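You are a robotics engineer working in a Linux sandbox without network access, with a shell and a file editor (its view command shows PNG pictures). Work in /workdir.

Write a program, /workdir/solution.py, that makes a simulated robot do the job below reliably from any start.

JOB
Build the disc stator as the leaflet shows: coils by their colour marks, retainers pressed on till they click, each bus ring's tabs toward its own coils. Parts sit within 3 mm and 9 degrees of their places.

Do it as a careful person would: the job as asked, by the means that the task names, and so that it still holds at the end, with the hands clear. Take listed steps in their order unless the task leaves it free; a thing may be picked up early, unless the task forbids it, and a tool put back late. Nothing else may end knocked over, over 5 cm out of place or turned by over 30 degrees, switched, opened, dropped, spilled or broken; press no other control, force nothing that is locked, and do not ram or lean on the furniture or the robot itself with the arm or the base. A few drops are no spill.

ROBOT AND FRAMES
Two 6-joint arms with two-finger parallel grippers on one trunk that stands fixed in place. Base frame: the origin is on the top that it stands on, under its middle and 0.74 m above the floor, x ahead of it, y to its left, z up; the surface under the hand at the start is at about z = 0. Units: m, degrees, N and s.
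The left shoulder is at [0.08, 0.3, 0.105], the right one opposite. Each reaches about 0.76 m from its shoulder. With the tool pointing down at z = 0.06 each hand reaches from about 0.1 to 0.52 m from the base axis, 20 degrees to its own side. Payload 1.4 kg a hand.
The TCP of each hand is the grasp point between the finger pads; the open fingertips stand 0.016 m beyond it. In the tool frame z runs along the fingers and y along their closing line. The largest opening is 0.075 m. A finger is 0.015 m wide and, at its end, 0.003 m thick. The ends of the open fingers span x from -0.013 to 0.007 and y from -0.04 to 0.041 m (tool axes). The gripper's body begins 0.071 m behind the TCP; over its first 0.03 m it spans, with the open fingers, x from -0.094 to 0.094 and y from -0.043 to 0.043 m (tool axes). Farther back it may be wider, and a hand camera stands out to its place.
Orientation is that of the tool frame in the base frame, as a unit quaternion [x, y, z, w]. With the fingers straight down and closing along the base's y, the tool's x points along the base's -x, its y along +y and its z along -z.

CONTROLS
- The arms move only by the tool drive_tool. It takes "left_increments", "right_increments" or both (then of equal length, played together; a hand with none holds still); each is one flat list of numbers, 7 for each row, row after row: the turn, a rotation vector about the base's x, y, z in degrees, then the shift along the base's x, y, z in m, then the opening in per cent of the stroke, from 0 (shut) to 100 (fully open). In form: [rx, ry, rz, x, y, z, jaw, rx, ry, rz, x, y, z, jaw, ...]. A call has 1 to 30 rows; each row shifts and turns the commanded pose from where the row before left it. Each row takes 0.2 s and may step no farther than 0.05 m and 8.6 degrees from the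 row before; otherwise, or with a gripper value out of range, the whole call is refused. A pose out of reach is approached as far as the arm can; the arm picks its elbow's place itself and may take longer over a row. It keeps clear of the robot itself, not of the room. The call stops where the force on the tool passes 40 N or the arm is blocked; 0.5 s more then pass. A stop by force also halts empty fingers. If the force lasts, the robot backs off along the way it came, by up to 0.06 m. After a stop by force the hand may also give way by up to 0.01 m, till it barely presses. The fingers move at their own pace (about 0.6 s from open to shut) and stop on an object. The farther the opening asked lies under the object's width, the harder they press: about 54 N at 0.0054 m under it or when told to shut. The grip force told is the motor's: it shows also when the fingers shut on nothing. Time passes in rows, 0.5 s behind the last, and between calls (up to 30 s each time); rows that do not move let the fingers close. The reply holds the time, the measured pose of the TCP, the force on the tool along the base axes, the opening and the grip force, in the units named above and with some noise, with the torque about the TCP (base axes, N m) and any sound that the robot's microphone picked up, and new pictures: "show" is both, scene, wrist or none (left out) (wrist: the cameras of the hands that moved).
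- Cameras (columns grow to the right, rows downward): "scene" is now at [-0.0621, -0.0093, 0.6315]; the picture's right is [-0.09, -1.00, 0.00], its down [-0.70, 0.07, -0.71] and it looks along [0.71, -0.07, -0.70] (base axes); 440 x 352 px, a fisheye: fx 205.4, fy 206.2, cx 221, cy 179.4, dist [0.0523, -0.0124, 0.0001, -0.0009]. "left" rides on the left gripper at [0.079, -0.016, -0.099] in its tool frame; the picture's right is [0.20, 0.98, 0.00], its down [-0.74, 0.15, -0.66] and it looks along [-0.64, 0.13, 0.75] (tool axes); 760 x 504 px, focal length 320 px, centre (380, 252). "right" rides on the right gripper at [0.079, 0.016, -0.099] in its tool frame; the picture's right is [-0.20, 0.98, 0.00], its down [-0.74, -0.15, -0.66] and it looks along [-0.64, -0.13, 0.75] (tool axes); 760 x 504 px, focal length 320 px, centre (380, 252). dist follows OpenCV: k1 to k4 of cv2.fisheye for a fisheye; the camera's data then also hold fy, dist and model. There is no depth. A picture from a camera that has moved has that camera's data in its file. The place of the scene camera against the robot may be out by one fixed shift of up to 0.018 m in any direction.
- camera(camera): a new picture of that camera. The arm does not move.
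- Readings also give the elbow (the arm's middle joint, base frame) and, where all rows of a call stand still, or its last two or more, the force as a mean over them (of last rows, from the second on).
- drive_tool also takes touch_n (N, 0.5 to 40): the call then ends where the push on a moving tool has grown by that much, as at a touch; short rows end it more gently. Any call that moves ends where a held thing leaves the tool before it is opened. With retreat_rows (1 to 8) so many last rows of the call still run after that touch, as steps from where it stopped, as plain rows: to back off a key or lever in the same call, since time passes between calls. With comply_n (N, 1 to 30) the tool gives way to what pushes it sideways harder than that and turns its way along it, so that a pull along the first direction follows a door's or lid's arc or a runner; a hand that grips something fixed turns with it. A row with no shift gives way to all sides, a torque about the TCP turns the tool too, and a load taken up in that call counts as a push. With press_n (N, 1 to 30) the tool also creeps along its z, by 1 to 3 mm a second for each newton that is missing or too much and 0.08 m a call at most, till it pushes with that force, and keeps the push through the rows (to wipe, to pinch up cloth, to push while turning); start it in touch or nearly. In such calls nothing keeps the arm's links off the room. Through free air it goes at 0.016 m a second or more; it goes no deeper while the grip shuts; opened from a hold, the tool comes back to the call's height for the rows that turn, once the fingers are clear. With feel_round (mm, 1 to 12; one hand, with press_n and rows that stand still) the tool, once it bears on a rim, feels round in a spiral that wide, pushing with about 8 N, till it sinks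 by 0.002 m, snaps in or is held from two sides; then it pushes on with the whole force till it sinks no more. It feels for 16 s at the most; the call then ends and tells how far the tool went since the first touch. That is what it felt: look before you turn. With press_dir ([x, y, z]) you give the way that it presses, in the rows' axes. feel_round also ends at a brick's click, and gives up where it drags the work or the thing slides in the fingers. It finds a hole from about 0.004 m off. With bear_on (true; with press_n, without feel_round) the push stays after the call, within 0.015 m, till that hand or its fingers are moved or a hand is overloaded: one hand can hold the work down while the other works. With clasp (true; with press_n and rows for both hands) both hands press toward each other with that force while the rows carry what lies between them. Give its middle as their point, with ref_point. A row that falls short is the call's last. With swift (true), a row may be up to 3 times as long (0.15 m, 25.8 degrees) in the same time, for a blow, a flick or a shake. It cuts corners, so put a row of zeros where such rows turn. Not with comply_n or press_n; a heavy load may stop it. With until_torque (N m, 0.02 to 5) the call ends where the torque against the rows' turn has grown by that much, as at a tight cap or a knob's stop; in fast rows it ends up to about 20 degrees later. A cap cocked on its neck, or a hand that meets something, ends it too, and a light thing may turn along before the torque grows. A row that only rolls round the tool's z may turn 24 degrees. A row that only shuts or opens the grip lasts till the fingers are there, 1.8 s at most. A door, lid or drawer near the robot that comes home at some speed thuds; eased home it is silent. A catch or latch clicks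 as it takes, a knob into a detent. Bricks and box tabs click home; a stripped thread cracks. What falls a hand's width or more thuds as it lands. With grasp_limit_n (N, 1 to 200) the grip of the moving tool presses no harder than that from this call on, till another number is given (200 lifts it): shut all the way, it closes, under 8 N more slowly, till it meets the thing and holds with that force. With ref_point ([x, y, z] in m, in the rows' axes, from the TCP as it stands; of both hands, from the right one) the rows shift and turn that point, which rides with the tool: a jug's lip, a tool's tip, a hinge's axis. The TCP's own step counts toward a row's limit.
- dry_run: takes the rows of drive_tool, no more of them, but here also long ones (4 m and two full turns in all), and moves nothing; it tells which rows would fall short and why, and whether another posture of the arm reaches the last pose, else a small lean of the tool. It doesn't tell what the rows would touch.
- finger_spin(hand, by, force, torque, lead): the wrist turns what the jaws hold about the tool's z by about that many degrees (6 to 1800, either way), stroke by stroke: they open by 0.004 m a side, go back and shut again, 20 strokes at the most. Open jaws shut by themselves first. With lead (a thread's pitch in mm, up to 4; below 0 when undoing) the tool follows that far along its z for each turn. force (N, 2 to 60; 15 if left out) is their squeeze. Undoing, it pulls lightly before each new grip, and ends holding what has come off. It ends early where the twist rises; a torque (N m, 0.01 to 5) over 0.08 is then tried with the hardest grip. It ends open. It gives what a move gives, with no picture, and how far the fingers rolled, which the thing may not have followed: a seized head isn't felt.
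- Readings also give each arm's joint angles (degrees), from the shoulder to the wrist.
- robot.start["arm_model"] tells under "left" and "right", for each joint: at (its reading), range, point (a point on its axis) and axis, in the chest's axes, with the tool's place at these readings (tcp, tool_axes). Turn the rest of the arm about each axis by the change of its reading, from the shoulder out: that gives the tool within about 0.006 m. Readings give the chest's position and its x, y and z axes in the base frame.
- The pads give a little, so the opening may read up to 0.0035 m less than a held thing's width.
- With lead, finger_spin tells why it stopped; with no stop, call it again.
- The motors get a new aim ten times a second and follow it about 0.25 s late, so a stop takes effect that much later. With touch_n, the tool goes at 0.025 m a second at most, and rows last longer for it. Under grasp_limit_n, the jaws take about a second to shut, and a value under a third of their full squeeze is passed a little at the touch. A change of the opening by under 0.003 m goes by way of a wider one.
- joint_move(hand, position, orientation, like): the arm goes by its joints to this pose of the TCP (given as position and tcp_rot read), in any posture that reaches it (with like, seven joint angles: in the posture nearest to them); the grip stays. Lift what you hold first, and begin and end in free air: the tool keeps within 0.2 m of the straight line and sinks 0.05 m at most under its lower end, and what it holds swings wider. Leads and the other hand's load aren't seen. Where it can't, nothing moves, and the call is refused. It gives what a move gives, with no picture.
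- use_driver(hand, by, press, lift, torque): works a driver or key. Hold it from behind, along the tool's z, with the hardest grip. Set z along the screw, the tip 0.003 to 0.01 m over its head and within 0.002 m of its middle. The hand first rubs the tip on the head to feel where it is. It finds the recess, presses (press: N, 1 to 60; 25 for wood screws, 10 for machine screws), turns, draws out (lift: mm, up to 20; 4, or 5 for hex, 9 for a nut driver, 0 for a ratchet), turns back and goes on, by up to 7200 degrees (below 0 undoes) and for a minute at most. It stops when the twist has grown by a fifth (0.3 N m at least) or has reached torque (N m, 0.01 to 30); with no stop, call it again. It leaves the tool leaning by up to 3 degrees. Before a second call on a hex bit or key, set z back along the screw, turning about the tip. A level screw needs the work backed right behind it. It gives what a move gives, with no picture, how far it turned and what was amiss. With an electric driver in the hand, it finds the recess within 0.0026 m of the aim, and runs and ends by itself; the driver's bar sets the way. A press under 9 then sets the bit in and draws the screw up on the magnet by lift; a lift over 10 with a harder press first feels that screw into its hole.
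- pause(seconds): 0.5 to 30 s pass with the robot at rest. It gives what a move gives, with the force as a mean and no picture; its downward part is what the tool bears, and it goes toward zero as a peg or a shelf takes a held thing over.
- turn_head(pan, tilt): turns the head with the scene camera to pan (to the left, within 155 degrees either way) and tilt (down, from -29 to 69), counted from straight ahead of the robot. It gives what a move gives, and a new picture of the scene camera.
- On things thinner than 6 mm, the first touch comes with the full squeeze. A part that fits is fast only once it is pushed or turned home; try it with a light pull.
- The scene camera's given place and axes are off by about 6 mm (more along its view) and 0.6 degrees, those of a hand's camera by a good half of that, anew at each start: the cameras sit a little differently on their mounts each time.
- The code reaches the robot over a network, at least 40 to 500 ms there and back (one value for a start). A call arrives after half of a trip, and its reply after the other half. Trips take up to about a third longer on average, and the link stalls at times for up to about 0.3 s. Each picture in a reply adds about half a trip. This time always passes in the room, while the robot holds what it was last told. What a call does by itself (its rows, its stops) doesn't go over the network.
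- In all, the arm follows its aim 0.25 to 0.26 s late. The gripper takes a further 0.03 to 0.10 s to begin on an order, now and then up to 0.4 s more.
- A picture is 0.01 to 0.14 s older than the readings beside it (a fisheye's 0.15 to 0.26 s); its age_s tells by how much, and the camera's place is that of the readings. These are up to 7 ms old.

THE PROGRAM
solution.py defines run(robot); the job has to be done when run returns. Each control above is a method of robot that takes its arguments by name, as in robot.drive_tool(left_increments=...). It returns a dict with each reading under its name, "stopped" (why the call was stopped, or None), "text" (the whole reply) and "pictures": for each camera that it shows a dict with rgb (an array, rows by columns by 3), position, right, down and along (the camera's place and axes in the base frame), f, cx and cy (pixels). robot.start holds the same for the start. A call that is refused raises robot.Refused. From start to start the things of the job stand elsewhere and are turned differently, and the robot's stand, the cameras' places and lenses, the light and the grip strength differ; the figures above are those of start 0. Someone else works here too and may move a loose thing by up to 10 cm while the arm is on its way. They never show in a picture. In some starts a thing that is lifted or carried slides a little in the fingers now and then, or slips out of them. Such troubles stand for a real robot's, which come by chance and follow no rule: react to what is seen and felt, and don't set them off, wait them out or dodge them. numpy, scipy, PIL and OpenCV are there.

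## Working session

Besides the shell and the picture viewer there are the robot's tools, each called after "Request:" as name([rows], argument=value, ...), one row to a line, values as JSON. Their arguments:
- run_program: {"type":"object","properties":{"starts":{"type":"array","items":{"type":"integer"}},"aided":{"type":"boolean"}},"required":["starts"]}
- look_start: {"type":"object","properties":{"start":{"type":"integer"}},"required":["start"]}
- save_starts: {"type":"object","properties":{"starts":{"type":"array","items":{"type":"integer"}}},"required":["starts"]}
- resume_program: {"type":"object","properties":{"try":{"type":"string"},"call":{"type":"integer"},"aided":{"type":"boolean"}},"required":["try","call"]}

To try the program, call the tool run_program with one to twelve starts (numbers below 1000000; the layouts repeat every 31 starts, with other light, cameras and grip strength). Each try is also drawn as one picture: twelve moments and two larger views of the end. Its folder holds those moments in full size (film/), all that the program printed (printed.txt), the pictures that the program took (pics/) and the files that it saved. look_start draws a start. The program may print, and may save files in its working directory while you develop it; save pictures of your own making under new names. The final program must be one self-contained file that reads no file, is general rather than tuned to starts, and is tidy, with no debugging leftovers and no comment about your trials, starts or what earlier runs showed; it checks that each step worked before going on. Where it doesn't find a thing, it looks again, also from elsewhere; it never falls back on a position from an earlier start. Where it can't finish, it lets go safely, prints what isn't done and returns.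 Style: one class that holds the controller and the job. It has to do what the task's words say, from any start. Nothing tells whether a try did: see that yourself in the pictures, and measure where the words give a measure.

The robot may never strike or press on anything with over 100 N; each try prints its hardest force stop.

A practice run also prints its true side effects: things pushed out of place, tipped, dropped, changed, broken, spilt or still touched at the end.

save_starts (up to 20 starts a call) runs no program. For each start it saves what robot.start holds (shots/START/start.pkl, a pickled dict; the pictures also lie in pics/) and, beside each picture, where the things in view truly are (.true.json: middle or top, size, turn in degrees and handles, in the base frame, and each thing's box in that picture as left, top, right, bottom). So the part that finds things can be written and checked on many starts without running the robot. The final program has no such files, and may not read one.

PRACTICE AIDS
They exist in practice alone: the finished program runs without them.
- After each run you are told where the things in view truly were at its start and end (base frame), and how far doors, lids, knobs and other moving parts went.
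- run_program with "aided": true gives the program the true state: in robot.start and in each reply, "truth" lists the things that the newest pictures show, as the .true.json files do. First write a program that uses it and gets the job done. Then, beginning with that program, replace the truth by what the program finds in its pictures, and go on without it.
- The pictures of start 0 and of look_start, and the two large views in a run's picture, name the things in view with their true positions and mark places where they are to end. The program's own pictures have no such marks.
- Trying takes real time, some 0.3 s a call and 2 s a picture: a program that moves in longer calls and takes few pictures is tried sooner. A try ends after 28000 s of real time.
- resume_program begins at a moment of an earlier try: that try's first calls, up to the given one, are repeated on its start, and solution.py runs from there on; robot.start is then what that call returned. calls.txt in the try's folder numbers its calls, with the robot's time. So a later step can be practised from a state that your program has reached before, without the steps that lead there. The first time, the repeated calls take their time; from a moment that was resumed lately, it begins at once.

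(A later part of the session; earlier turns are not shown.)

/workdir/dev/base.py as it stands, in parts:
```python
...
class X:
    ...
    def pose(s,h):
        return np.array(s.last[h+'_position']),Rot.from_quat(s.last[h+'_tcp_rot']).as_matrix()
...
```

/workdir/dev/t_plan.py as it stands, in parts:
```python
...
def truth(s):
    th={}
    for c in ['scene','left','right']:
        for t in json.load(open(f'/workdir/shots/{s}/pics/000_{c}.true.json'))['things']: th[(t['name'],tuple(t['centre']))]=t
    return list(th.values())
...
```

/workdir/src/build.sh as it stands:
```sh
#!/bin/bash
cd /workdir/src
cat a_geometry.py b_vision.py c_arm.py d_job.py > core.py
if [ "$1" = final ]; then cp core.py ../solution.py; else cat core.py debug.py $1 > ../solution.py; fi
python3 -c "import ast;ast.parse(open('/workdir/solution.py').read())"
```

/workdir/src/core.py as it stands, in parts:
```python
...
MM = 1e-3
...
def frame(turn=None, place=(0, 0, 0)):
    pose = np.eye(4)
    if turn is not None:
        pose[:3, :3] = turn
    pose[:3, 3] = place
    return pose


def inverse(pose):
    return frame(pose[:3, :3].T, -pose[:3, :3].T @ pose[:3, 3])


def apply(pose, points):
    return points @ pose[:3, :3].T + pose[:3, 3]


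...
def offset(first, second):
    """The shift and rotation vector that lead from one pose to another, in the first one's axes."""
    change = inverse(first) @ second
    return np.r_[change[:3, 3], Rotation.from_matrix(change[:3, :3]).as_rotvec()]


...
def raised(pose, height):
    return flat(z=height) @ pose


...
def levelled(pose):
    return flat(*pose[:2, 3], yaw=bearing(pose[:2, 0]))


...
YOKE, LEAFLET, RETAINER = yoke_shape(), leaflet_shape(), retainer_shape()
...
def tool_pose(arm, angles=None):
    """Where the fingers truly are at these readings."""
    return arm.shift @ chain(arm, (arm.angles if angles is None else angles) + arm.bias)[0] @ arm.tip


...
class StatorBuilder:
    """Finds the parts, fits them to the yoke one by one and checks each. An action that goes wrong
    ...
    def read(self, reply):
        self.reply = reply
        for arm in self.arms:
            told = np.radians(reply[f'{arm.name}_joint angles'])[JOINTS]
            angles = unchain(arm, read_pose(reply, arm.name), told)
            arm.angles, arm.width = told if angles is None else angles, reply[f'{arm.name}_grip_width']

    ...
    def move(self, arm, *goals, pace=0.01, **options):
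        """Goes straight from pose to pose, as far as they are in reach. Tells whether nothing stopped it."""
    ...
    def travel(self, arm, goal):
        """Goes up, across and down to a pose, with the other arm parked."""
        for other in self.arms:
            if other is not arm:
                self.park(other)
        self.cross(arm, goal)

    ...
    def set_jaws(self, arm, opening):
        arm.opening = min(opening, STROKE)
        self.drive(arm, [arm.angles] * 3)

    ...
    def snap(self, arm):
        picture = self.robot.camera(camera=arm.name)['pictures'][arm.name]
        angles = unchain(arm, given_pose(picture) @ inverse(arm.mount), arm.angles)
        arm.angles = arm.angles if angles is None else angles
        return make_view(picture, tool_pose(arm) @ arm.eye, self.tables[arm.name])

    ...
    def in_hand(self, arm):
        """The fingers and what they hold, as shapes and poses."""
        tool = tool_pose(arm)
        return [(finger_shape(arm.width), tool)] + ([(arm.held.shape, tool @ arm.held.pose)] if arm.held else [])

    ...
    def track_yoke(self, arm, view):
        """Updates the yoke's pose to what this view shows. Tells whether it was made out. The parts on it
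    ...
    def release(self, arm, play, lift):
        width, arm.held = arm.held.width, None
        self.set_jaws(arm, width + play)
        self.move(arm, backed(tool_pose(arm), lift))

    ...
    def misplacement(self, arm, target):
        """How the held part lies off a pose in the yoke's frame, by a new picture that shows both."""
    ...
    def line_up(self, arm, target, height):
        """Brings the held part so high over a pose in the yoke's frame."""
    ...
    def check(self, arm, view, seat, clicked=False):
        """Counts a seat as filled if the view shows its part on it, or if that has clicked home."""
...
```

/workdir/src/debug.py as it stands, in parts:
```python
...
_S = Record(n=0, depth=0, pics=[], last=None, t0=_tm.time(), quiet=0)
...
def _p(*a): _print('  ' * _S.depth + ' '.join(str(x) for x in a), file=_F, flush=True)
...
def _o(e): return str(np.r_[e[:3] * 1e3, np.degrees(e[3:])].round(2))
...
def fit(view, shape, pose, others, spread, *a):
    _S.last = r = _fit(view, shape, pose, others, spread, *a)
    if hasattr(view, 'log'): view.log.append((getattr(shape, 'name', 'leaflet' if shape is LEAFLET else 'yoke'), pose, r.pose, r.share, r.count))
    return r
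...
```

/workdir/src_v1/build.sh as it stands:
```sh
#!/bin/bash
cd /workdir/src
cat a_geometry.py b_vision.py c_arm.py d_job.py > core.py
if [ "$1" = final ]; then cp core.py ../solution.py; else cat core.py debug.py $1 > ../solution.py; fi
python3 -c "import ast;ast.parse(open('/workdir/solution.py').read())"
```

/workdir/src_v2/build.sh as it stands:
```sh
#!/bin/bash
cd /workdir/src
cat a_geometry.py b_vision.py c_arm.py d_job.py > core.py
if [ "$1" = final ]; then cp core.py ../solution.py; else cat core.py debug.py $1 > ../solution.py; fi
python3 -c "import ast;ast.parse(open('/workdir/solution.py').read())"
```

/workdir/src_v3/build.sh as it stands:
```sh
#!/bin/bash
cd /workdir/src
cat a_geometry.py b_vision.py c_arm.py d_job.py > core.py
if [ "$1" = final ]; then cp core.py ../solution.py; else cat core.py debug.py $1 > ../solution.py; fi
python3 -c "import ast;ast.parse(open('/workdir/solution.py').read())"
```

```bash
cd /workdir/src; cat > exp_d.py <<'EOF'

_init = StatorBuilder.__init__
def _init2(self, robot):
    _init(self, robot)
    self.seats = [s for s in self.seats if s.shape is RETAINER]
StatorBuilder.__init__ = _init2

def _truth(self, target):
    at = (self.yoke @ target)[:2, 3]
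    th = _S.truth['things'] if isinstance(_S.truth, dict) else _S.truth
    t = min((t for t in th if 'retainer' in t['name']), key=lambda t: np.linalg.norm(np.array(t['centre'][:2]) - at))
    _p('   TRUTH', t['centre'], t['tilt'], t['foot_top_z'])

def _insert(self, arm, seat, target):
    _S.seat = target; shape = arm.held.shape; k = 6 - len(self.seats)
    drop = shape.entry + shape.half + 3 * MM - target[2, 3]
    self.travel(arm, levelled(self.yoke) @ raised(target, drop + 9 * MM) @ inverse(arm.held.pose))
    def rows(tag, ds, **o):
        r = self.robot.drive_tool(**{f'{arm.name}_increments': [x for d in ds for x in [0, 0, 0, *(np.array(d) * MM).tolist(), 0]]}, **o); self.read(r)
        _p(f'   EXP #{_S.n}', tag, 'p', np.array(r[f'{arm.name}_position']) * 1e3, 'F', r.get(f'{arm.name}_mean force'), r.get('heard'), r['stopped'] and 'STOP')
        return r['text']
    def look():
        view = self.snap(arm); self.track_yoke(arm, view); _truth(self, target)
        f = fit(view, seat.shape, self.yoke @ target, self.in_hand(arm) + [(self.stator, self.yoke)], (1, 1, 5, 2, 2, 3))
        _p('   SEEN %.2f %d' % (f.share, f.count), _o(offset(levelled(self.yoke) @ seat.pose @ inverse(frame(seat.pose[:3, :3])) @ inverse(frame(levelled(self.yoke)[:3, :3])), levelled(self.yoke) @ inverse(self.yoke) @ f.pose))[:22])
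        return view
    _p('CYCLE', k)
    Z = (0, 0, 0)
    self.line_up(arm, target, drop)
    if k in (0, 3):
        rows('down+up', [(0, 0, -2)] * 9 + [Z] * 3 + [(0, 0, 2)] * 11 + [Z] * 2)
    else:
        way = np.array([(0, 0, 0), (1, 0, 0), (0, 1, 0), (0, 0, 0), (-1, 0, 0), (0, -1, 0)][k])
        self.move(arm, raised(tool_pose(arm), -drop + 3.5 * MM), pace=0.003)
        rows('side', [way * 2.0] * 3 + [Z] * 2)
        self.misplacement(arm, target)
        for i in range(6):
            if 'snap' in rows('down', [(0, 0, -2.5)] + [Z] * 2): break
        self.misplacement(arm, target); _truth(self, target)
        rows('unside', [way * -2.0] * 3 + [Z] * 2)
        rows('up', [(0, 0, 2.5)] * (i + 7))
    self.line_up(arm, target, drop)
    self.move(arm, raised(tool_pose(arm), -drop + 3.5 * MM), pace=0.003)
    self.misplacement(arm, target)
    tool = inverse(arm.held.pose)
    self.release(arm, 6 * MM, drop + 9 * MM)
    look()
    top = self.yoke @ target @ tool
    tip = apply(top, np.array([0, 0, 0.016]))
    goal = frame(place=(self.yoke @ target)[:3, 3] + (0.003 * (k > 2), 0, shape.half + 6 * MM) - tip) @ top
    self.set_jaws(arm, 0)
    self.move(arm, goal)
    for force in (6, 12, 20):
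        self.move(arm, raised(tool_pose(arm), -0.025), pace=0.003, touch_n=force)
        _p('   TOP', force, self.reply.get('heard'), 'tip', 1e3 * apply(inverse(self.yoke @ seat.pose) @ tool_pose(arm), np.array([0, 0, 0.016])))
        self.snap(arm); _truth(self, target)
    self.move(arm, raised(goal, 0.008))
    self.set_jaws(arm, 0.034)
    self.check(arm, look(), seat, True)
StatorBuilder.insert = _insert
EOF
./build.sh exp_d.py
```

```text
(no output)
```

Request:
run_program(starts=[10,13], aided=true)

```text
start 10: the program ran to its end; ended at 507 s after 332 calls; force stops 0; side effects: none; picture: runs/021_start10/film.png
truly, at the start (base frame, m): red coil middle [0.265, 0.265, 0.016], turned 37.0 degrees; yellow coil middle [0.319, 0.361, 0.016], turned -116.0 degrees; blue coil middle [0.129, 0.415, 0.016], turned -170.0 degrees; blue coil middle [0.429, 0.216, 0.016], turned -125.0 degrees; red coil middle [0.416, 0.328, 0.016], turned 174.0 degrees; yellow coil middle [0.386, 0.449, 0.016], turned 77.0 degrees; red bus ring middle [0.506, -0.272, 0.004], turned 48.0 degrees; yellow bus ring middle [0.345, -0.41, 0.004], turned -100.0 degrees; blue bus ring middle [0.285, -0.238, 0.004], turned -127.0 degrees; coil retainer middle [0.252, -0.058, 0.006], turned 65.0 degrees; coil retainer middle [0.186, -0.068, 0.006], turned -175.0 degrees; coil retainer middle [0.383, -0.052, 0.006], turned -11.0 degrees; coil retainer middle [0.237, -0.108, 0.006], turned 93.0 degrees; coil retainer middle [0.463, 0.072, 0.006], turned -18.0 degrees; coil retainer middle [0.377, -0.168, 0.006], turned -46.0 degrees; leaflet middle [0.607, 0.142, 0.133], turned -90.0 degrees
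truly, at the end (base frame, m): red coil middle [0.265, 0.265, 0.016], turned 37.0 degrees; yellow coil middle [0.319, 0.361, 0.016], turned -116.0 degrees; blue coil middle [0.429, 0.216, 0.016], turned -125.0 degrees; red coil middle [0.416, 0.328, 0.016], turned 174.0 degrees; yellow coil middle [0.386, 0.449, 0.016], turned 77.0 degrees; red bus ring middle [0.506, -0.272, 0.004], turned 48.0 degrees; yellow bus ring middle [0.345, -0.41, 0.004], turned -100.0 degrees; blue bus ring middle [0.285, -0.238, 0.004], turned -127.0 degrees; coil retainer middle [0.32, 0.131, 0.04], turned 143.0 degrees; coil retainer middle [0.32, 0.029, 0.04], turned 150.0 degrees; coil retainer middle [0.364, 0.055, 0.04], turned -42.0 degrees; coil retainer middle [0.276, 0.055, 0.04], turned 100.0 degrees; coil retainer middle [0.276, 0.106, 0.04], turned 126.0 degrees; coil retainer middle [0.364, 0.106, 0.04], turned 167.0 degrees; stator yoke middle [0.32, 0.08, 0.034], turned -90.0 degrees
#49 Planning afresh for a retainer: it is no longer as it lay.
#152 Planning afresh for a retainer: it slipped out of the fingers.
#332 The stator is built.
#332 cpu 38 real 644

start 13: the program ran to its end; ended at 364 s after 286 calls; force stops 0; side effects: none; picture: runs/021_start13/film.png
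truly, at the start (base frame, m): red coil middle [0.359, 0.441, 0.016], turned 136.0 degrees; yellow coil middle [0.139, 0.447, 0.016], turned 30.0 degrees; blue coil middle [0.374, 0.669, 0.016], turned -99.0 degrees; blue coil middle [0.473, 0.46, 0.016], turned 151.0 degrees; red coil middle [0.303, 0.532, 0.016], turned 176.0 degrees; yellow coil middle [0.562, 0.652, 0.016], turned -89.0 degrees; red bus ring middle [0.424, -0.06, 0.004], turned -139.0 degrees; yellow bus ring middle [0.479, -0.194, 0.004], turned 42.0 degrees; blue bus ring middle [0.276, -0.047, 0.004], turned 117.0 degrees; coil retainer middle [0.256, 0.154, 0.006], turned -117.0 degrees; coil retainer middle [0.272, 0.082, 0.006], turned 143.0 degrees; coil retainer middle [0.362, 0.101, 0.006], turned -160.0 degrees; coil retainer middle [0.339, 0.051, 0.006], turned 79.0 degrees; coil retainer middle [0.425, 0.126, 0.006], turned -151.0 degrees; coil retainer middle [0.443, 0.069, 0.006], turned -154.0 degrees; stator yoke middle [0.32, 0.28, 0.034], turned -90.0 degrees
truly, at the end (base frame, m): red coil middle [0.359, 0.441, 0.016], turned 136.0 degrees; blue coil middle [0.473, 0.46, 0.016], turned 151.0 degrees; red coil middle [0.303, 0.532, 0.016], turned 176.0 degrees; yellow coil middle [0.562, 0.652, 0.016], turned -89.0 degrees; red bus ring middle [0.424, -0.06, 0.004], turned -139.0 degrees; yellow bus ring middle [0.479, -0.194, 0.004], turned 42.0 degrees; blue bus ring middle [0.276, -0.047, 0.004], turned 117.0 degrees; coil retainer middle [0.32, 0.331, 0.04], turned -26.0 degrees; coil retainer middle [0.276, 0.306, 0.04], turned -67.0 degrees; coil retainer middle [0.276, 0.255, 0.04], turned 171.0 degrees; coil retainer middle [0.32, 0.229, 0.04], turned 165.0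 degrees; coil retainer middle [0.364, 0.254, 0.04], turned -180.0 degrees; coil retainer middle [0.364, 0.305, 0.04], turned -123.0 degrees; stator yoke middle [0.32, 0.28, 0.034], turned -90.0 degrees
#286 The stator is built.
#286 cpu 24 real 492
```

```bash
cd /workdir; for r in runs/021_*; do echo $r; grep -E "CYCLE|EXP|TRUTH|SEEN|TOP|HEARD|CHECK" $r/dbg.txt | cut -c1-110 | sed 's/  */ /g'; done
```

```text
runs/021_start10
CYCLE 0
 EXP #64 down+up p [277. 53.2 65.9] F [0.04, -0.21, -0.9] None None
 TRUTH [0.276, 0.055, 0.042] 0 [0.036, 0.048]
 SEEN 0.99 104 [-0.41 0.49 1.74 -0.
 TOP 6 snap tip [0.53 0.73 7.8 ]
 TRUTH [0.276, 0.055, 0.04] 0 [0.034, 0.046]
 TOP 12 None tip [ 1.18 -1.06 7.58]
 TRUTH [0.276, 0.055, 0.04] 0 [0.034, 0.046]
 TOP 20 None tip [ 1.68 -0.98 7.44]
 TRUTH [0.276, 0.055, 0.04] 0 [0.034, 0.046]
 TRUTH [0.276, 0.055, 0.04] 0 [0.034, 0.046]
 SEEN 0.97 102 [-0.26 0.15 0.43 -0.
#89 CHECK True 0.97 102 [ 0.15 -0.26 0.43 0.39 -0.18 -0.27]
CYCLE 1
 EXP #105 side p [323.2 27.1 59.3] F [-2.88, -1.61, 0.5] None None
 EXP #107 down p [322.6 26.9 58.6] F [-1.1, -0.27, 1.54] None None
 EXP #108 down p [322.7 26.8 55.2] F [-0.52, 0.12, 2.67] None None
 EXP #109 down p [322.2 26.8 54.4] F [-2.25, -0.19, 3.21] snap None
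 TRUTH [0.32, 0.029, 0.04] 1 [0.034, 0.047]
 EXP #111 unside p [319.7 28. 54.2] F [1.64, 0.77, 6.08] None None
 EXP #112 up p [321.4 28.7 72.5] F None pop None
 TRUTH [0.32, 0.029, 0.042] 0 [0.036, 0.048]
 SEEN 0.94 98 [ -0.03 0.02 1.66 
 TOP 6 snap tip [ 0.65 -0.56 7.9 ]
 TRUTH [0.32, 0.029, 0.04] 0 [0.034, 0.046]
 TOP 12 None tip [-0.39 -1.35 7.27]
 TRUTH [0.32, 0.029, 0.04] 0 [0.034, 0.046]
 TOP 20 None tip [-0.6 -2.19 7.06]
 TRUTH [0.32, 0.029, 0.04] 0 [0.034, 0.046]
 TRUTH [0.32, 0.029, 0.04] 0 [0.034, 0.046]
 SEEN 0.98 103 [ -0.09 0.32 0.49 
#141 CHECK True 0.98 103 [-0.32 -0.09 0.49 0.18 -0.45 -0.09]
CYCLE 2
 EXP #176 side p [320.2 130.8 53.7] F [1.69, -2.16, 0.05] None None
 EXP #178 down p [320. 131. 52.8] F [1.78, -2.2, 2.45] None None
 EXP #179 down p [320.1 130.5 51.8] F [2.51, -3.36, 6.5] snap None
 TRUTH [0.32, 0.131, 0.04] 1 [0.034, 0.047]
 EXP #181 unside p [319.3 128.1 51.4] F [-1.2, 1.59, 4.27] None None
 EXP #182 up p [319.3 127.5 68.6] F None pop None
 TRUTH [0.32, 0.131, 0.042] 0 [0.036, 0.048]
 SEEN 0.96 101 [-0.48 -0.03 1.82 -0.
 TOP 6 snap tip [0.4 1. 7.33]
 TRUTH [0.32, 0.131, 0.04] 0 [0.034, 0.046]
 TOP 12 None tip [0.09 1.99 7.63]
 TRUTH [0.32, 0.131, 0.04] 0 [0.034, 0.046]
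 TOP 20 None tip [0.3 1.87 7.26]
 TRUTH [0.32, 0.131, 0.04] 0 [0.034, 0.046]
 TRUTH [0.32, 0.131, 0.04] 0 [0.034, 0.046]
 SEEN 0.97 101 [-0.38 -0.07 0.59 -0.
#203 CHECK True 0.97 101 [-0.07 0.38 0.59 -0.3 -0.03 0.27]
CYCLE 3
 EXP #219 down+up p [279.7 103.9 67.4] F [-0.02, -0.32, -0.81] None None
 TRUTH [0.276, 0.105, 0.042] 0 [0.036, 0.048]
 SEEN 0.94 99 [ -0.22 -0.45 0.81 
 TOP 6 snap tip [-1.45 -2.66 8.16]
 TRUTH [0.276, 0.106, 0.04] 0 [0.034, 0.046]
 TOP 12 None tip [-1.06 -3.23 8.36]
 TRUTH [0.276, 0.106, 0.04] 0 [0.034, 0.046]
 TOP 20 None tip [-0.48 -4.1 8.17]
 TRUTH [0.276, 0.106, 0.04] 0 [0.034, 0.046]
 TRUTH [0.276, 0.106, 0.04] 0 [0.034, 0.046]
 SEEN 0.93 90 [ -0.27 -0.08 -0.63 
#238 CHECK True 0.93 90 [ 0.2 0.2 -0.63 0.4 -0.86 -0.04]
CYCLE 4
 EXP #257 side p [360.8 50.3 57.2] F [3.38, -0.71, 0.75] None None
 EXP #259 down p [361. 50.2 56. ] F [3.89, -0.12, 3.15] snap None
 TRUTH [0.364, 0.055, 0.04] 1 [0.034, 0.047]
 EXP #261 unside p [363.2 51.5 56. ] F [-3.05, 0.85, -2.91] None None
 EXP #262 up p [363.2 51.3 72. ] F None pop None
 TRUTH [0.364, 0.055, 0.042] 0 [0.036, 0.048]
 SEEN 0.95 99 [ 0.06 0.2 1.1 
 TOP 6 snap tip [ 1.27 -0.35 8.09]
 TRUTH [0.364, 0.055, 0.04] 0 [0.034, 0.046]
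 TOP 12 None tip [ 0.73 -0.38 7.92]
 TRUTH [0.364, 0.055, 0.04] 0 [0.034, 0.046]
 TOP 20 None tip [-0. -0.38 7.43]
 TRUTH [0.364, 0.055, 0.04] 0 [0.034, 0.046]
 TRUTH [0.364, 0.055, 0.04] 0 [0.034, 0.046]
 SEEN 0.92 97 [ -0.03 -0.05 -0.03 
#283 CHECK True 0.92 97 [-0. -0.06 -0.03 0.17 -0.54 0.11]
CYCLE 5
 EXP #302 side p [367.4 100.3 60.6] F [2.48, 3.67, 0.49] None None
 EXP #304 down p [367.1 100.2 60.3] F [-0.23, 1.21, -0.48] None None
 EXP #305 down p [367.5 100.3 59.4] F [-0.9, 0.26, 0.3] None None
 EXP #306 down p [367.5 100.2 57.6] F [0.01, 1.36, 1.12] None None
 EXP #307 down p [367.3 100.6 56.4] F [1.17, 2.06, 3.64] snap None
 TRUTH [0.364, 0.105, 0.04] 1 [0.034, 0.047]
 EXP #309 unside p [365.1 102.9 56.3] F [-2.0, -2.34, 3.25] None None
 EXP #310 up p [367.7 102.1 75.9] F None pop None
 TRUTH [0.364, 0.106, 0.042] 0 [0.036, 0.048]
 SEEN 0.98 100 [ -0.23 0.67 2.
 TOP 6 None tip [ 2.55 0.78 11.95]
 TRUTH [0.364, 0.105, 0.04] 0 [0.034, 0.046]
 TOP 12 None tip [ 1.88 0.68 11.15]
 TRUTH [0.364, 0.105, 0.04] 0 [0.034, 0.046]
 TOP 20 None tip [1.38 1.28 9.73]
 TRUTH [0.364, 0.105, 0.04] 0 [0.034, 0.046]
 TRUTH [0.364, 0.106, 0.04] 0 [0.034, 0.046]
 SEEN 0.95 96 [ 0.05 0.5 1.
#331 CHECK True 0.95 96 [ 0.29 0.41 1.44 -0.5 0.03 0.06]
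runs/021_start13
CYCLE 0
 EXP #51 down+up p [318.9 335.9 65.2] F [0.17, 0.27, -0.66] None None
 TRUTH [0.32, 0.331, 0.042] 0 [0.036, 0.048]
 SEEN 0.99 104 [ 0.23 -0.04 1.11 0.
 TOP 6 snap tip [-0.53 1.34 6.9 ]
 TRUTH [0.32, 0.331, 0.04] 0 [0.034, 0.046]
 TOP 12 None tip [-0.02 1.15 6.6 ]
 TRUTH [0.32, 0.331, 0.04] 0 [0.034, 0.046]
 TOP 20 None tip [-0.11 1.15 6.24]
 TRUTH [0.32, 0.331, 0.04] 0 [0.034, 0.046]
 TRUTH [0.32, 0.331, 0.04] 0 [0.034, 0.046]
 SEEN 0.97 102 [-0.12 0.08 0.06 0.
#68 CHECK True 0.97 102 [ 0.08 0.12 0.06 -0.02 -0.11 0.28]
CYCLE 1
 EXP #84 side p [277.6 309.9 60.6] F [-2.73, 0.2, -1.29] None None
 EXP #86 down p [277.1 309.8 59. ] F [-1.22, 0.86, 0.7] None None
 EXP #87 down p [276.9 310.3 56.2] F [-1.67, 0.43, 2.22] snap None
 TRUTH [0.276, 0.306, 0.041] 2 [0.034, 0.047]
 EXP #89 unside p [276. 310.7 56.4] F [0.28, 0.98, 5.96] None None
 EXP #90 up p [276.5 311.6 73.9] F None pop None
 TRUTH [0.276, 0.306, 0.042] 0 [0.036, 0.048]
 SEEN 0.96 101 [ -0.01 0.32 1.02 
 TOP 6 snap tip [-0.13 1.93 7.6 ]
 TRUTH [0.276, 0.305, 0.04] 0 [0.034, 0.046]
 TOP 12 None tip [-0.12 1.93 7.4 ]
 TRUTH [0.276, 0.305, 0.04] 0 [0.034, 0.046]
 TOP 20 None tip [-0.25 2.13 7.32]
 TRUTH [0.276, 0.305, 0.04] 0 [0.034, 0.046]
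 TRUTH [0.276, 0.305, 0.04] 0 [0.034, 0.046]
 SEEN 0.94 98 [ -0.06 -0.06 0.2 
#111 CHECK True 0.94 98 [ 0.02 0.08 0.2 -0.39 -0.08 0.1 ]
CYCLE 2
 EXP #129 side p [274.7 247.3 62.3] F [-1.0, -2.84, 1.86] None None
 EXP #131 down p [274.5 247.2 60. ] F [-0.82, -2.49, 1.17] None None
 EXP #132 down p [274.2 246.5 58.1] F [-0.56, -3.94, 7.44] snap None
 TRUTH [0.276, 0.255, 0.04] 1 [0.034, 0.047]
 EXP #134 unside p [273.6 244.5 57.7] F [-1.96, 0.63, 5.02] None None
 EXP #135 up p [274.9 244.4 76.2] F None pop None
 TRUTH [0.276, 0.254, 0.042] 0 [0.036, 0.048]
 SEEN 0.99 104 [ -0.24 -0.14 1.39 
 TOP 6 snap tip [-0.4 -1.34 6.96]
 TRUTH [0.276, 0.254, 0.04] 0 [0.034, 0.046]
 TOP 12 None tip [-0.39 -1.29 6.93]
 TRUTH [0.276, 0.255, 0.04] 0 [0.034, 0.046]
 TOP 20 None tip [-0.49 -1.38 6.91]
 TRUTH [0.276, 0.255, 0.04] 0 [0.034, 0.046]
 TRUTH [0.276, 0.255, 0.04] 0 [0.034, 0.046]
 SEEN 0.96 101 [ -0.01 -0.12 -0.34 
#156 CHECK True 0.96 101 [ 0.07 0.1 -0.34 0.46 -0.17 0.05]
CYCLE 3
 EXP #171 down+up p [317.1 223.3 63.9] F [0.52, -0.11, -0.55] None None
 TRUTH [0.32, 0.229, 0.042] 0 [0.036, 0.048]
 SEEN 0.98 103 [ 0.31 -0.11 1.35 -0.
 TOP 6 snap tip [-0.6 2.65 7.11]
 TRUTH [0.32, 0.229, 0.04] 0 [0.034, 0.046]
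 TOP 12 None tip [-0.6 2.64 6.92]
 TRUTH [0.32, 0.229, 0.04] 0 [0.034, 0.046]
 TOP 20 None tip [0.17 1.8 6.66]
 TRUTH [0.32, 0.229, 0.04] 0 [0.034, 0.046]
 TRUTH [0.32, 0.229, 0.04] 0 [0.034, 0.046]
 SEEN 0.98 102 [-0.01 -0.05 0.01 -0.
#190 CHECK True 0.98 102 [ 0.05 -0.01 0.01 0.24 -0.26 0.17]
CYCLE 4
 EXP #214 side p [362.7 247.9 61.3] F [2.69, -0.65, 0.36] None None
 EXP #216 down p [362.6 248. 60.1] F [2.07, -0.48, 0.29] None None
 EXP #217 down p [363.1 247.7 57.9] F [0.55, 0.42, 1.49] snap None
 TRUTH [0.364, 0.254, 0.04] 1 [0.034, 0.047]
 EXP #219 unside p [364.4 249.4 57.2] F [-1.65, -0.09, 2.03] None None
 EXP #220 up p [364.7 248.5 74.5] F None pop None
 TRUTH [0.364, 0.255, 0.042] 0 [0.036, 0.048]
 SEEN 0.95 100 [ 0.05 0.33 1.42 
 TOP 6 snap tip [1.01 2.28 7.22]
 TRUTH [0.364, 0.254, 0.04] 0 [0.034, 0.046]
 TOP 12 None tip [1.11 2.4 6.94]
 TRUTH [0.364, 0.254, 0.04] 0 [0.034, 0.046]
 TOP 20 None tip [0.79 2.71 6.73]
 TRUTH [0.364, 0.254, 0.04] 0 [0.034, 0.046]
 TRUTH [0.364, 0.254, 0.04] 0 [0.034, 0.046]
 SEEN 0.99 98 [ 0.09 0. 0.05 
#241 CHECK True 0.99 98 [ 0.07 0.04 0.05 -0.27 -0.26 0.03]
CYCLE 5
 EXP #257 side p [365.6 301.7 60.5] F [-0.87, 1.16, 0.16] None None
 EXP #259 down p [365.6 302. 58.9] F [-0.09, 0.92, 0.86] None None
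 EXP #260 down p [365.1 301.9 56.6] F [-0.2, 1.01, 1.43] None None
 EXP #261 down p [365.3 302.4 55.2] F [-1.29, 1.14, 5.0] snap None
 TRUTH [0.364, 0.305, 0.04] 1 [0.034, 0.047]
 EXP #263 unside p [365.3 305.5 55.6] F [1.2, -2.75, 9.7] None None
 EXP #264 up p [365.6 305.3 73.9] F None pop None
 TRUTH [0.364, 0.305, 0.042] 0 [0.036, 0.048]
 SEEN 0.99 104 [-0.15 -0.22 1.3 -0.
 TOP 6 snap tip [ 2.66 -0.33 6.99]
 TRUTH [0.364, 0.305, 0.04] 0 [0.034, 0.046]
 TOP 12 None tip [2.66 0.15 6.75]
 TRUTH [0.364, 0.305, 0.04] 0 [0.034, 0.046]
 TOP 20 None tip [2.43 1.01 6.37]
 TRUTH [0.364, 0.305, 0.04] 0 [0.034, 0.046]
 TRUTH [0.364, 0.305, 0.04] 0 [0.034, 0.046]
 SEEN 1.00 102 [-0.08 0.13 0.22 -0.
#285 CHECK True 1.00 102 [-0.01 0.16 0.22 -0.4 0.08 -0.08]
```

```bash
cd /workdir; sed -n '/CYCLE 5/,$p' runs/021_start10/dbg.txt | cut -c1-170; sed -n '/CYCLE 0/,/CYCLE 1/p' runs/021_start10/dbg.txt | cut -c1-170
```

```text
CYCLE 5
#296 held [ 0.02  0.06 -0.05 -0.07 -0.07  0.04] 0.99 71 w 0.0268 
   #296 yoke [320.6  77.5  -1.5  89.7   0.5] 0.95 592/0.95 190 ERR [-1.05  0.52 23.75  0.01  0.54 -0.42]  cpu 0.0
#298 held [ 0.01  0.   -0.02 -0.02 -0.08  0.05] 0.94 68 w 0.0268 
   #298 yoke [321.1  77.4  -0.4  89.7   0.4] 0.96 579/0.99 190 ERR [ 0.72  0.52  5.69  0.21 -0.68 -0.06]  cpu 0.0
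#300 held [-0.03 -0.01 -0.   -0.07 -0.08  0.04] 0.94 68 w 0.0268 
   #300 yoke [320.8  77.4  -0.7  89.7   0.4] 0.96 582/0.97 187 ERR [-0.28  0.05 10.99 -0.16  0.13 -0.01]  cpu 0.0
   EXP #302 side p [367.4 100.3  60.6] F [2.48, 3.67, 0.49] None None
#303 held [-0.02 -0.02  0.06 -0.02  0.    0.04] 0.99 71 w 0.0268 
   #303 yoke [322.6  76.   -0.7  89.5   0.4] 0.96 571/0.99 187 ERR [ 0.26  0.21  3.33 -0.68  0.57  0.03]  cpu 0.0
   EXP #304 down p [367.1 100.2  60.3] F [-0.23, 1.21, -0.48] None None
   EXP #305 down p [367.5 100.3  59.4] F [-0.9, 0.26, 0.3] None None
   EXP #306 down p [367.5 100.2  57.6] F [0.01, 1.36, 1.12] None None
#307 {} F [2.2, 1.7, 3.9] z 0.0564 w 0.0268 heard: snap
   EXP #307 down p [367.3 100.6  56.4] F [1.17, 2.06, 3.64] snap None
#308 held [0.02 0.01 0.03 0.31 0.04 0.01] 0.99 71 w 0.0268 
   #308 yoke [322.2  76.1  -1.6  89.5   0.5] 0.96 568/0.98 185 ERR [ 0.01 -0.11  0.44 -0.96  0.86  0.28]  cpu 0.0
   TRUTH [0.364, 0.105, 0.04] 1 [0.034, 0.047]
   EXP #309 unside p [365.1 102.9  56.3] F [-2.0, -2.34, 3.25] None None
#310 {} F [2.3, 1.7, 0.1] z 0.0759 w 0.0268 heard: pop
   EXP #310 up p [367.7 102.1  75.9] F None pop None
#311 held [-0.    0.    0.01  0.04  0.07 -0.04] 0.99 71 w 0.0268 
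   #311 yoke [322.2  76.6  -0.8  89.5   0.4] 0.94 578/0.96 189 ERR [-0.87 -0.58 18.71  0.37  0.37  0.3 ]  cpu 0.0
#313 held [ 0.01 -0.01  0.01 -0.01 -0.01 -0.01] 0.99 71 w 0.0268 
   #313 yoke [322.4  76.6  -0.8  89.5   0.4] 0.95 577/0.98 188 ERR [ 1.19 -0.67  9.64  0.19 -0.33  0.26]  cpu 0.0
#315 held [-0.01 -0.   -0.   -0.01 -0.02  0.01] 0.94 68 w 0.0268 
   #315 yoke [322.1  76.6  -0.7  89.5   0.4] 0.96 583/0.99 190 ERR [ 0.17 -0.42  9.27  0.07 -0.23  0.01]  cpu 0.1
#317 held [-0.   -0.02  0.06  0.05  0.02 -0.02] 0.96 69 w 0.0268 
   #317 yoke [322.2  76.5  -0.6  89.4   0.4] 0.95 573/0.98 187 ERR [ 0.1  -0.4   5.03  0.12 -0.24 -0.01]  cpu 0.1
   TRUTH [0.364, 0.106, 0.042] 0 [0.036, 0.048]
   SEEN 0.98 100 [  -0.23    0.67    2.
#322 {} F [2.3, 1.9, 1.9] z 0.0681 w 0.0 heard: snap
#323 {'touch_n': 6} F [-2.7, -2.2, -0.4] z 0.0692 w 0.0 stopped in row 4 (right hand): TOUCH
   TOP 6 None tip [ 2.55  0.78 11.95]
   TRUTH [0.364, 0.105, 0.04] 0 [0.034, 0.046]
#325 {'touch_n': 12} F [-1.3, -0.7, -0.4] z 0.0684 w 0.0 stopped in row 7 (right hand): TOUCH
   TOP 12 None tip [ 1.88  0.68 11.15]
   TRUTH [0.364, 0.105, 0.04] 0 [0.034, 0.046]
#327 {'touch_n': 20} F [-1.6, -2.0, 2.0] z 0.067 w 0.0 stopped in row 9 (right hand): TOUCH
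   TOP 20 None tip [1.38 1.28 9.73]
   TRUTH [0.364, 0.105, 0.04] 0 [0.034, 0.046]
   TRUTH [0.364, 0.106, 0.04] 0 [0.034, 0.046]
   SEEN 0.95 96 [   0.05    0.5     1.
#331 CHECK True 0.95 96 [ 0.29  0.41  1.44 -0.5   0.03  0.06]
Fitted a retainer.
The stator is built.
cpu 38 real 644
CYCLE 0
#61 held [ 0.01  0.    0.06 -0.17  0.03 -0.  ] 0.97 65 w 0.0265 
   #61 yoke [321.8  77.1  -0.8  89.8   0.3] 0.99 282/0.99 282 ERR [ 1.36 -2.31 20.88  0.24 -0.41 -0.64]  cpu 0.0
#63 held [-0.08 -0.14 -0.21  0.01  0.23 -0.  ] 1.00 67 w 0.0265 
   #63 yoke [321.5  77.5  -0.7  89.8   0.3] 1.00 282/1.00 282 ERR [-0.39  0.42 10.58 -0.01  0.3  -0.03]  cpu 0.0
   EXP #64 down+up p [277.   53.2  65.9] F [0.04, -0.21, -0.9] None None
#65 held [-0.04 -0.1  -0.15 -0.27  0.1  -0.  ] 1.00 67 w 0.0265 
   #65 yoke [322.1  77.3  -0.1  89.7   0.2] 1.00 283/1.00 283 ERR [ 0.57  0.68  9.42 -0.39  0.26  0.37]  cpu 0.0
#67 held [ 0.03 -0.07 -0.07 -0.29  0.03  0.01] 1.00 67 w 0.0265 
   #67 yoke [322.3  77.2  -0.2  89.7   0.2] 1.00 280/1.00 279 ERR [-1.71 -0.68 11.43 -0.67  0.49  0.23]  cpu 0.0
#69 held [ 0.02 -0.06 -0.1  -0.17  0.12 -0.  ] 1.00 67 w 0.0265 
   #69 yoke [323.2  76.4  -0.1  89.5   0.2] 1.00 284/1.00 284 ERR [-0.88  0.59 10.67 -0.09 -0.05 -0.02]  cpu 0.0
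#71 held [ 0.01 -0.04 -0.02 -0.19  0.05 -0.  ] 1.00 67 w 0.0265 
   #71 yoke [323.4  76.2  -0.9  89.5   0.2] 1.00 285/1.00 285 ERR [ 0.16  1.03 11.16 -0.15 -0.16 -0.05]  cpu 0.0
#73 held [ 0.03 -0.03 -0.06 -0.11  0.07  0.  ] 1.00 67 w 0.0265 
   #73 yoke [323.3  76.2  -0.7  89.5   0.3] 1.00 285/1.00 285 ERR [ 0.25  0.35 10.19  0.08  0.26 -0.22]  cpu 0.0
#75 held [-0.01 -0.08 -0.1  -0.07  0.07  0.  ] 1.00 67 w 0.0265 
   #75 yoke [322.9  76.7  -0.8  89.5   0.3] 1.00 279/1.00 279 ERR [-0.18 -0.29  3.37 -0.02  0.35 -0.25]  cpu 0.0
   TRUTH [0.276, 0.055, 0.042] 0 [0.036, 0.048]
   SEEN 0.99 104 [-0.41  0.49  1.74 -0.
#81 {'touch_n': 6} F [-0.5, -0.4, -0.8] z 0.0657 w 0.0001 heard: snap | stopped in row 5 (right hand): TOUCH
   TOP 6 snap tip [0.53 0.73 7.8 ]
   TRUTH [0.276, 0.055, 0.04] 0 [0.034, 0.046]
#83 {'touch_n': 12} F [-0.4, -0.3, 0.8] z 0.0655 w 0.0001 stopped in row 5 (right hand): TOUCH
   TOP 12 None tip [ 1.18 -1.06  7.58]
   TRUTH [0.276, 0.055, 0.04] 0 [0.034, 0.046]
#85 {'touch_n': 20} F [-0.6, -2.8, 0.7] z 0.0654 w 0.0001 stopped in row 7 (right hand): TOUCH
   TOP 20 None tip [ 1.68 -0.98  7.44]
   TRUTH [0.276, 0.055, 0.04] 0 [0.034, 0.046]
   TRUTH [0.276, 0.055, 0.04] 0 [0.034, 0.046]
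   SEEN 0.97 102 [-0.26  0.15  0.43 -0.
#89 CHECK True 0.97 102 [ 0.15 -0.26  0.43  0.39 -0.18 -0.27]
Fitted a retainer.
#89 t=152.2 choose right retainer [186.3 -71.3   4.2   5.7   1. ] pitch 1 w 0.028 cost 1.4 cpu 0.7
  #91 refind [186.9 -70.9   4.8   5.2   1.2] tool [184.2 -71.1  60.8 155.2 179.4] cpu 0.2
  #94 refind [187.6 -71.4   4.1   4.7   1. ] tool [185.1 -70.4  19.6 155.3 178.9] cpu 0.1
  #97 held [-0.03 -0.35 -0.08 -0.06  0.15 -0.01] 0.99 67 w 0.0267 
CYCLE 1
```

```bash
cd /workdir; grep -n -B12 -A3 "held up" runs/018_start13/dbg.txt | cut -c1-330 | head -60; grep -n -B8 -A8 "out of reach" runs/018_start10/dbg.txt | cut -c1-200 | head -50
```

```text
284-  #341 {'touch_n': 12} F [-1.7, 0.3, 1.1] z 0.0524 w 0.0268 heard: pop | stopped in row 4 (left hand): TOUCH
285-  #342 {'touch_n': 20} F [0.2, -0.1, 2.5] z 0.052 w 0.0268 stopped in row 6 (left hand): TOUCH
286-  #344 held [-0.03  0.06  0.08 -0.07  0.08 -0.  ] 0.93 65 w 0.0268 
287-     #344 yoke [309.8 280.3   1.   90.5   0.1] 0.80 417/1.00 47 ERR [-0.01 -1.2  10.5  -0.2   0.08  0.11]  cpu 0.0
288-  #346 held [ 0.02  0.04  0.06 -0.    0.03 -0.  ] 0.97 68 w 0.0268 
289-     #346 yoke [310.3 280.1   0.4  90.5   0.1] 0.78 409/1.00 47 ERR [ 0.49  0.35 11.52 -0.21  0.1   0.1 ]  cpu 0.1
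290-  #347 {'touch_n': 6} F [-1.3, -0.4, 0.0] z 0.0525 w 0.0268 heard: snap | stopped in row 8 (left hand): TOUCH
291-  #350 CHECK True 0.99 92 [ 0.01  0.05 -0.09  0.   -0.37  0.06]
292-Fitted a retainer.
293-#350 t=502.2 choose left red bus ring [420.2 -61.9   9.3  41.3   1. ] pitch 0 w 0.044 cost 3.8 cpu 0.3
294-  #353 {} F [-3.0, 3.6, -1.5] z 0.0531 w 0.0749 left hand out of reach, approached as far as the arm can: row 14 (row 14: joint 4 at its end (1 is at the shoulder); short by 0.007 m and 0.0 degrees)
295-  #354 {} F [0.9, -1.6, -0.9] z 0.0571 w 0.0749 left hand out of reach, approached as far as the arm can: row 1 (row 1: joint 4 at its end (1 is at the shoulder); short by 0.008 m and 0.0 degrees)
296:Planning afresh for a red bus ring: the arm was held up on its way.
297-#354 t=514.5 choose left red bus ring [420.2 -61.9   9.3  41.3   1. ] pitch -1 w 0.044 cost 4.3 cpu 0.3
298-  #355 {} F [-1.2, 2.5, -2.9] z 0.0623 w 0.0749 left hand out of reach, approached as far as the arm can: row 1 (row 1: joint 4 at its end (1 is at the shoulder); short by 0.008 m and 0.0 degrees)
299-  #356 {} F [-2.6, 4.0, -3.1] z 0.0642 w 0.0749 left hand out of reach, approached as far as the arm can: row 1 (row 1: joint 4 at its end (1 is at the shoulder); short by 0.004 m and 4.0 degrees)
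300-  #357 {} F [-0.1, 1.0, -2.1] z 0.0664 w 0.0749 left hand out of reach, approached as far as the arm can: row 1 (row 1: joint 4 at its end (1 is at the shoulder); short by 0.007 m and 0.0 degrees)
301-  #358 {} F [-4.3, 2.9, -2.5] z 0.0697 w 0.0749 left hand out of reach, approached as far as the arm can: row 1 (row 1: joint 4 at its end (1 is at the shoulder); short by 0.004 m and 4.0 degrees)
302-  #359 {} F [-0.2, 1.6, -2.2] z 0.0718 w 0.0749 left hand out of reach, approached as far as the arm can: row 1 (row 1: joint 4 at its end (1 is at the shoulder); short by 0.007 m and 0.0 degrees)
303-  #360 {} F [-2.5, 2.0, -1.7] z 0.0725 w 0.0749 left hand out of reach, approached as far as the arm can: row 1 (row 1: joint 4 at its end (1 is at the shoulder); short by 0.005 m and 4.0 degrees)
304:Planning afresh for a red bus ring: the arm was held up on its way.
305-#360 t=519.6 choose left red bus ring [420.2 -61.9   9.3  41.3   1. ] pitch -16 w 0.044 cost 5.7 cpu 0.3
306-  #361 {} F [1.7, -2.3, -1.4] z 0.0759 w 0.0749 left hand out of reach, approached as far as the arm can: row 1 (row 1: joint 4 at its end (1 is at the shoulder); short by 0.008 m and 0.0 degrees)
307-  #362 {} F [-3.1, 3.8, -2.5] z 0.0792 w 0.0749 left hand out of reach, approached as far as the arm can: row 1 (row 1: joint 4 at its end (1 is at the shoulder); short by 0.005 m and 6.0 degrees)
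308-  #363 {} F [1.8, -1.8, -1.2] z 0.0815 w 0.0749 left hand out of reach, approached as far as the arm can: row 1 (row 1: joint 4 at its end (1 is at the shoulder); short by 0.008 m and 0.0 degrees)
309-  #364 {} F [-2.8, 3.9, -3.4] z 0.0835 w 0.0749 left hand out of reach, approached as far as the arm can: row 1 (row 1: joint 4 at its end (1 is at the shoulder); short by 0.005 m and 6.0 degrees)
310-  #365 {} F [0.5, -1.0, -0.8] z 0.0862 w 0.0749 left hand out of reach, approached as far as the arm can: row 1 (row 1: joint 4 at its end (1 is at the shoulder); short by 0.008 m and 0.0 degrees)
311-  #366 {} F [-3.4, 3.9, -2.7] z 0.0884 w 0.0749 left hand out of reach, approached as far as the arm can: row 1 (row 1: joint 4 at its end (1 is at the shoulder); short by 0.005 m and 6.0 degrees)
312:Planning afresh for a red bus ring: the arm was held up on its way.
313-#366 t=524.7 choose left red bus ring [420.2 -61.9   9.3  41.3   1. ] pitch -15 w 0.044 cost 6.4 cpu 0.3
314-  #367 {} F [1.4, -1.9, -1.4] z 0.0907 w 0.0749 left hand out of reach, approached as far as the arm can: row 1 (row 1: joint 4 at its end (1 is at the shoulder); short by 0.008 m and 0.0 degrees)
315-  #368 {} F [1.0, -2.0, 0.0] z 0.0931 w 0.0749 left hand out of reach, approached as far as the arm can: row 1 (row 1: joint 4 at its end (1 is at the shoulder); short by 0.01 m and 0.0 degrees)
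316-  #369 {} F [-1.2, 0.3, -2.2] z 0.0964 w 0.0749 left hand out of reach, approached as far as the arm can: row 1 (row 1: joint 4 at its end (1 is at the shoulder); short by 0.008 m and 0.0 degrees)
317:Planning afresh for a red bus ring: the arm was held up on its way.
318-#369 t=527.4 choose left red bus ring [420.2 -61.9   9.3  41.3   1. ] pitch 13 w 0.044 cost 7.2 cpu 0.3
319-  #370 {} F [-0.1, -1.7, -0.3] z 0.1002 w 0.0749 left hand out of reach, approached as far as the arm can: row 1 (row 1: joint 4 at its end (1 is at the shoulder); short by 0.009 m and 0.0 degrees)
320-  #371 {} F [-3.7, 2.7, -2.4] z 0.1159 w 0.0749 left hand out of reach, approached as far as the arm can: row 9 (row 9: joint 4 at its end (1 is at the shoulder); short by 0.008 m and 0.0 degrees)
321-  #372 {} F [-3.9, 2.9, -2.3] z 0.1009 w 0.0749 left hand out of reach, approached as far as the arm can: row 7 (row 7: joint 4 at its end (1 is at the shoulder); short by 0.01 m and 0.0 degrees)
322:Planning afresh for a red bus ring: the arm was held up on its way.
323-#372 t=533.1 choose left red bus ring [420.2 -61.9   9.3  41.3   1. ] pitch 25 w 0.044 cost 7.2 cpu 0.4
324-  #373 {} F [-1.1, 0.7, -2.5] z 0.1008 w 0.0749 left hand out of reach, approached as far as the arm can: row 1 (row 1: joint 4 at its end (1 is at the shoulder); short by 0.009 m and 0.0 degrees)
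325-  #374 {} F [0.4, -1.4, -1.0] z 0.1041 w 0.0749 left hand out of reach, approached as far as the arm can: row 1 (row 1: joint 4 at its end (1 is at the shoulder); short by 0.008 m and 0.0 degrees)
326:Planning afresh for a red bus ring: the arm was held up on its way.
327-#375 t=537.9 choose left red bus ring [420.2 -61.9   9.3  41.3   1. ] pitch 24 w 0.044 cost 7.2 cpu 0.4
328-  #377 refind [421.6 -63.5  13.   41.7   1.6] tool [ 415.2  -61.6   59.7 -165.6  156.4] cpu 0.2
329-  #380 refind [418.8 -62.1  12.   41.9   1.6] tool [ 418.7  -63.4   30.1 -164.5  155.2] cpu 0.1
328-     #393 yoke [320.9  78.7   0.4  89.4   0.2] 0.77 548/0.96 99 ERR [ 0.09 -0.2   0.73 -0.6  -0.37  0.18]  cpu 0.1
329-  #396 CHECK True 0.90 89 [-0.22 -0.16  0.36 -0.01 -0.71 -0.26]
330-Fitted a red bus ring.
331-#396 t=665.9 choose right yellow bus ring [ 339.6 -416.2   -1.1   80.9    1.5] pitch -1 w 0.044 cost 8.3 cpu 0.3
332-  #398 refind [ 341.4 -414.8    3.4   79.8    1.7] tool [ 337.4 -418.9   58.8 -126.7  179.7] cpu 0.1
333-  #401 refind [ 341.4 -413.7    3.7   79.9    1.7] tool [ 340.7 -415.4   19.1 -127.1  178.2] cpu 0.1
334-  #404 held [ 0.21  0.01 -0.48  0.02  0.72 -0.47] 0.92 121 w 0.0426 
335-#404 insert right seat [   0.    0.   49. -120.    0.] held [ -2.    0.8  15.3 153.3 179.4]
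336:Planning afresh for a yellow bus ring: the place is out of reach.
337-#404 insert right seat [   0.    0.   49. -120.    0.] held [ -2.    0.8  15.3 153.3 179.4]
338:Planning afresh for a yellow bus ring: the place is out of reach.
339-#404 set down
340-  spot [140.   10.    4.  102.2   0. ] -> [140.   10.    4.  102.2   0. ] pitch 1 cost 3.1 cpu 0.7
341-  #406 held [ 0.1  -0.05 -0.3   0.18  0.17  0.31] 0.95 124 w 0.0426 
342-  #408 {'touch_n': 4} F [-0.6, -1.0, 0.2] z 0.0244 w 0.0426 stopped in row 9 (right hand): TOUCH
343-#412 t=695.7 choose left yellow bus ring [139.7   9.6   7.6 101.9   0.4] pitch -0 w 0.044 cost 3.1 cpu 0.1
344-  #415 refind [141.3   9.2   9.1 101.7   0.8] tool [139.9  10.5  58.8 102.  179.6] cpu 0.1
345-  #418 refind [141.4   9.2   8.7 102.    1.1] tool [141.5  10.2  26.2 102.  178.7] cpu 0.1
346-  #420 refind [141.3   9.1   8.7 102.    1. ] tool [141.6  10.4  22.3 101.7 179.2] cpu 0.1
```

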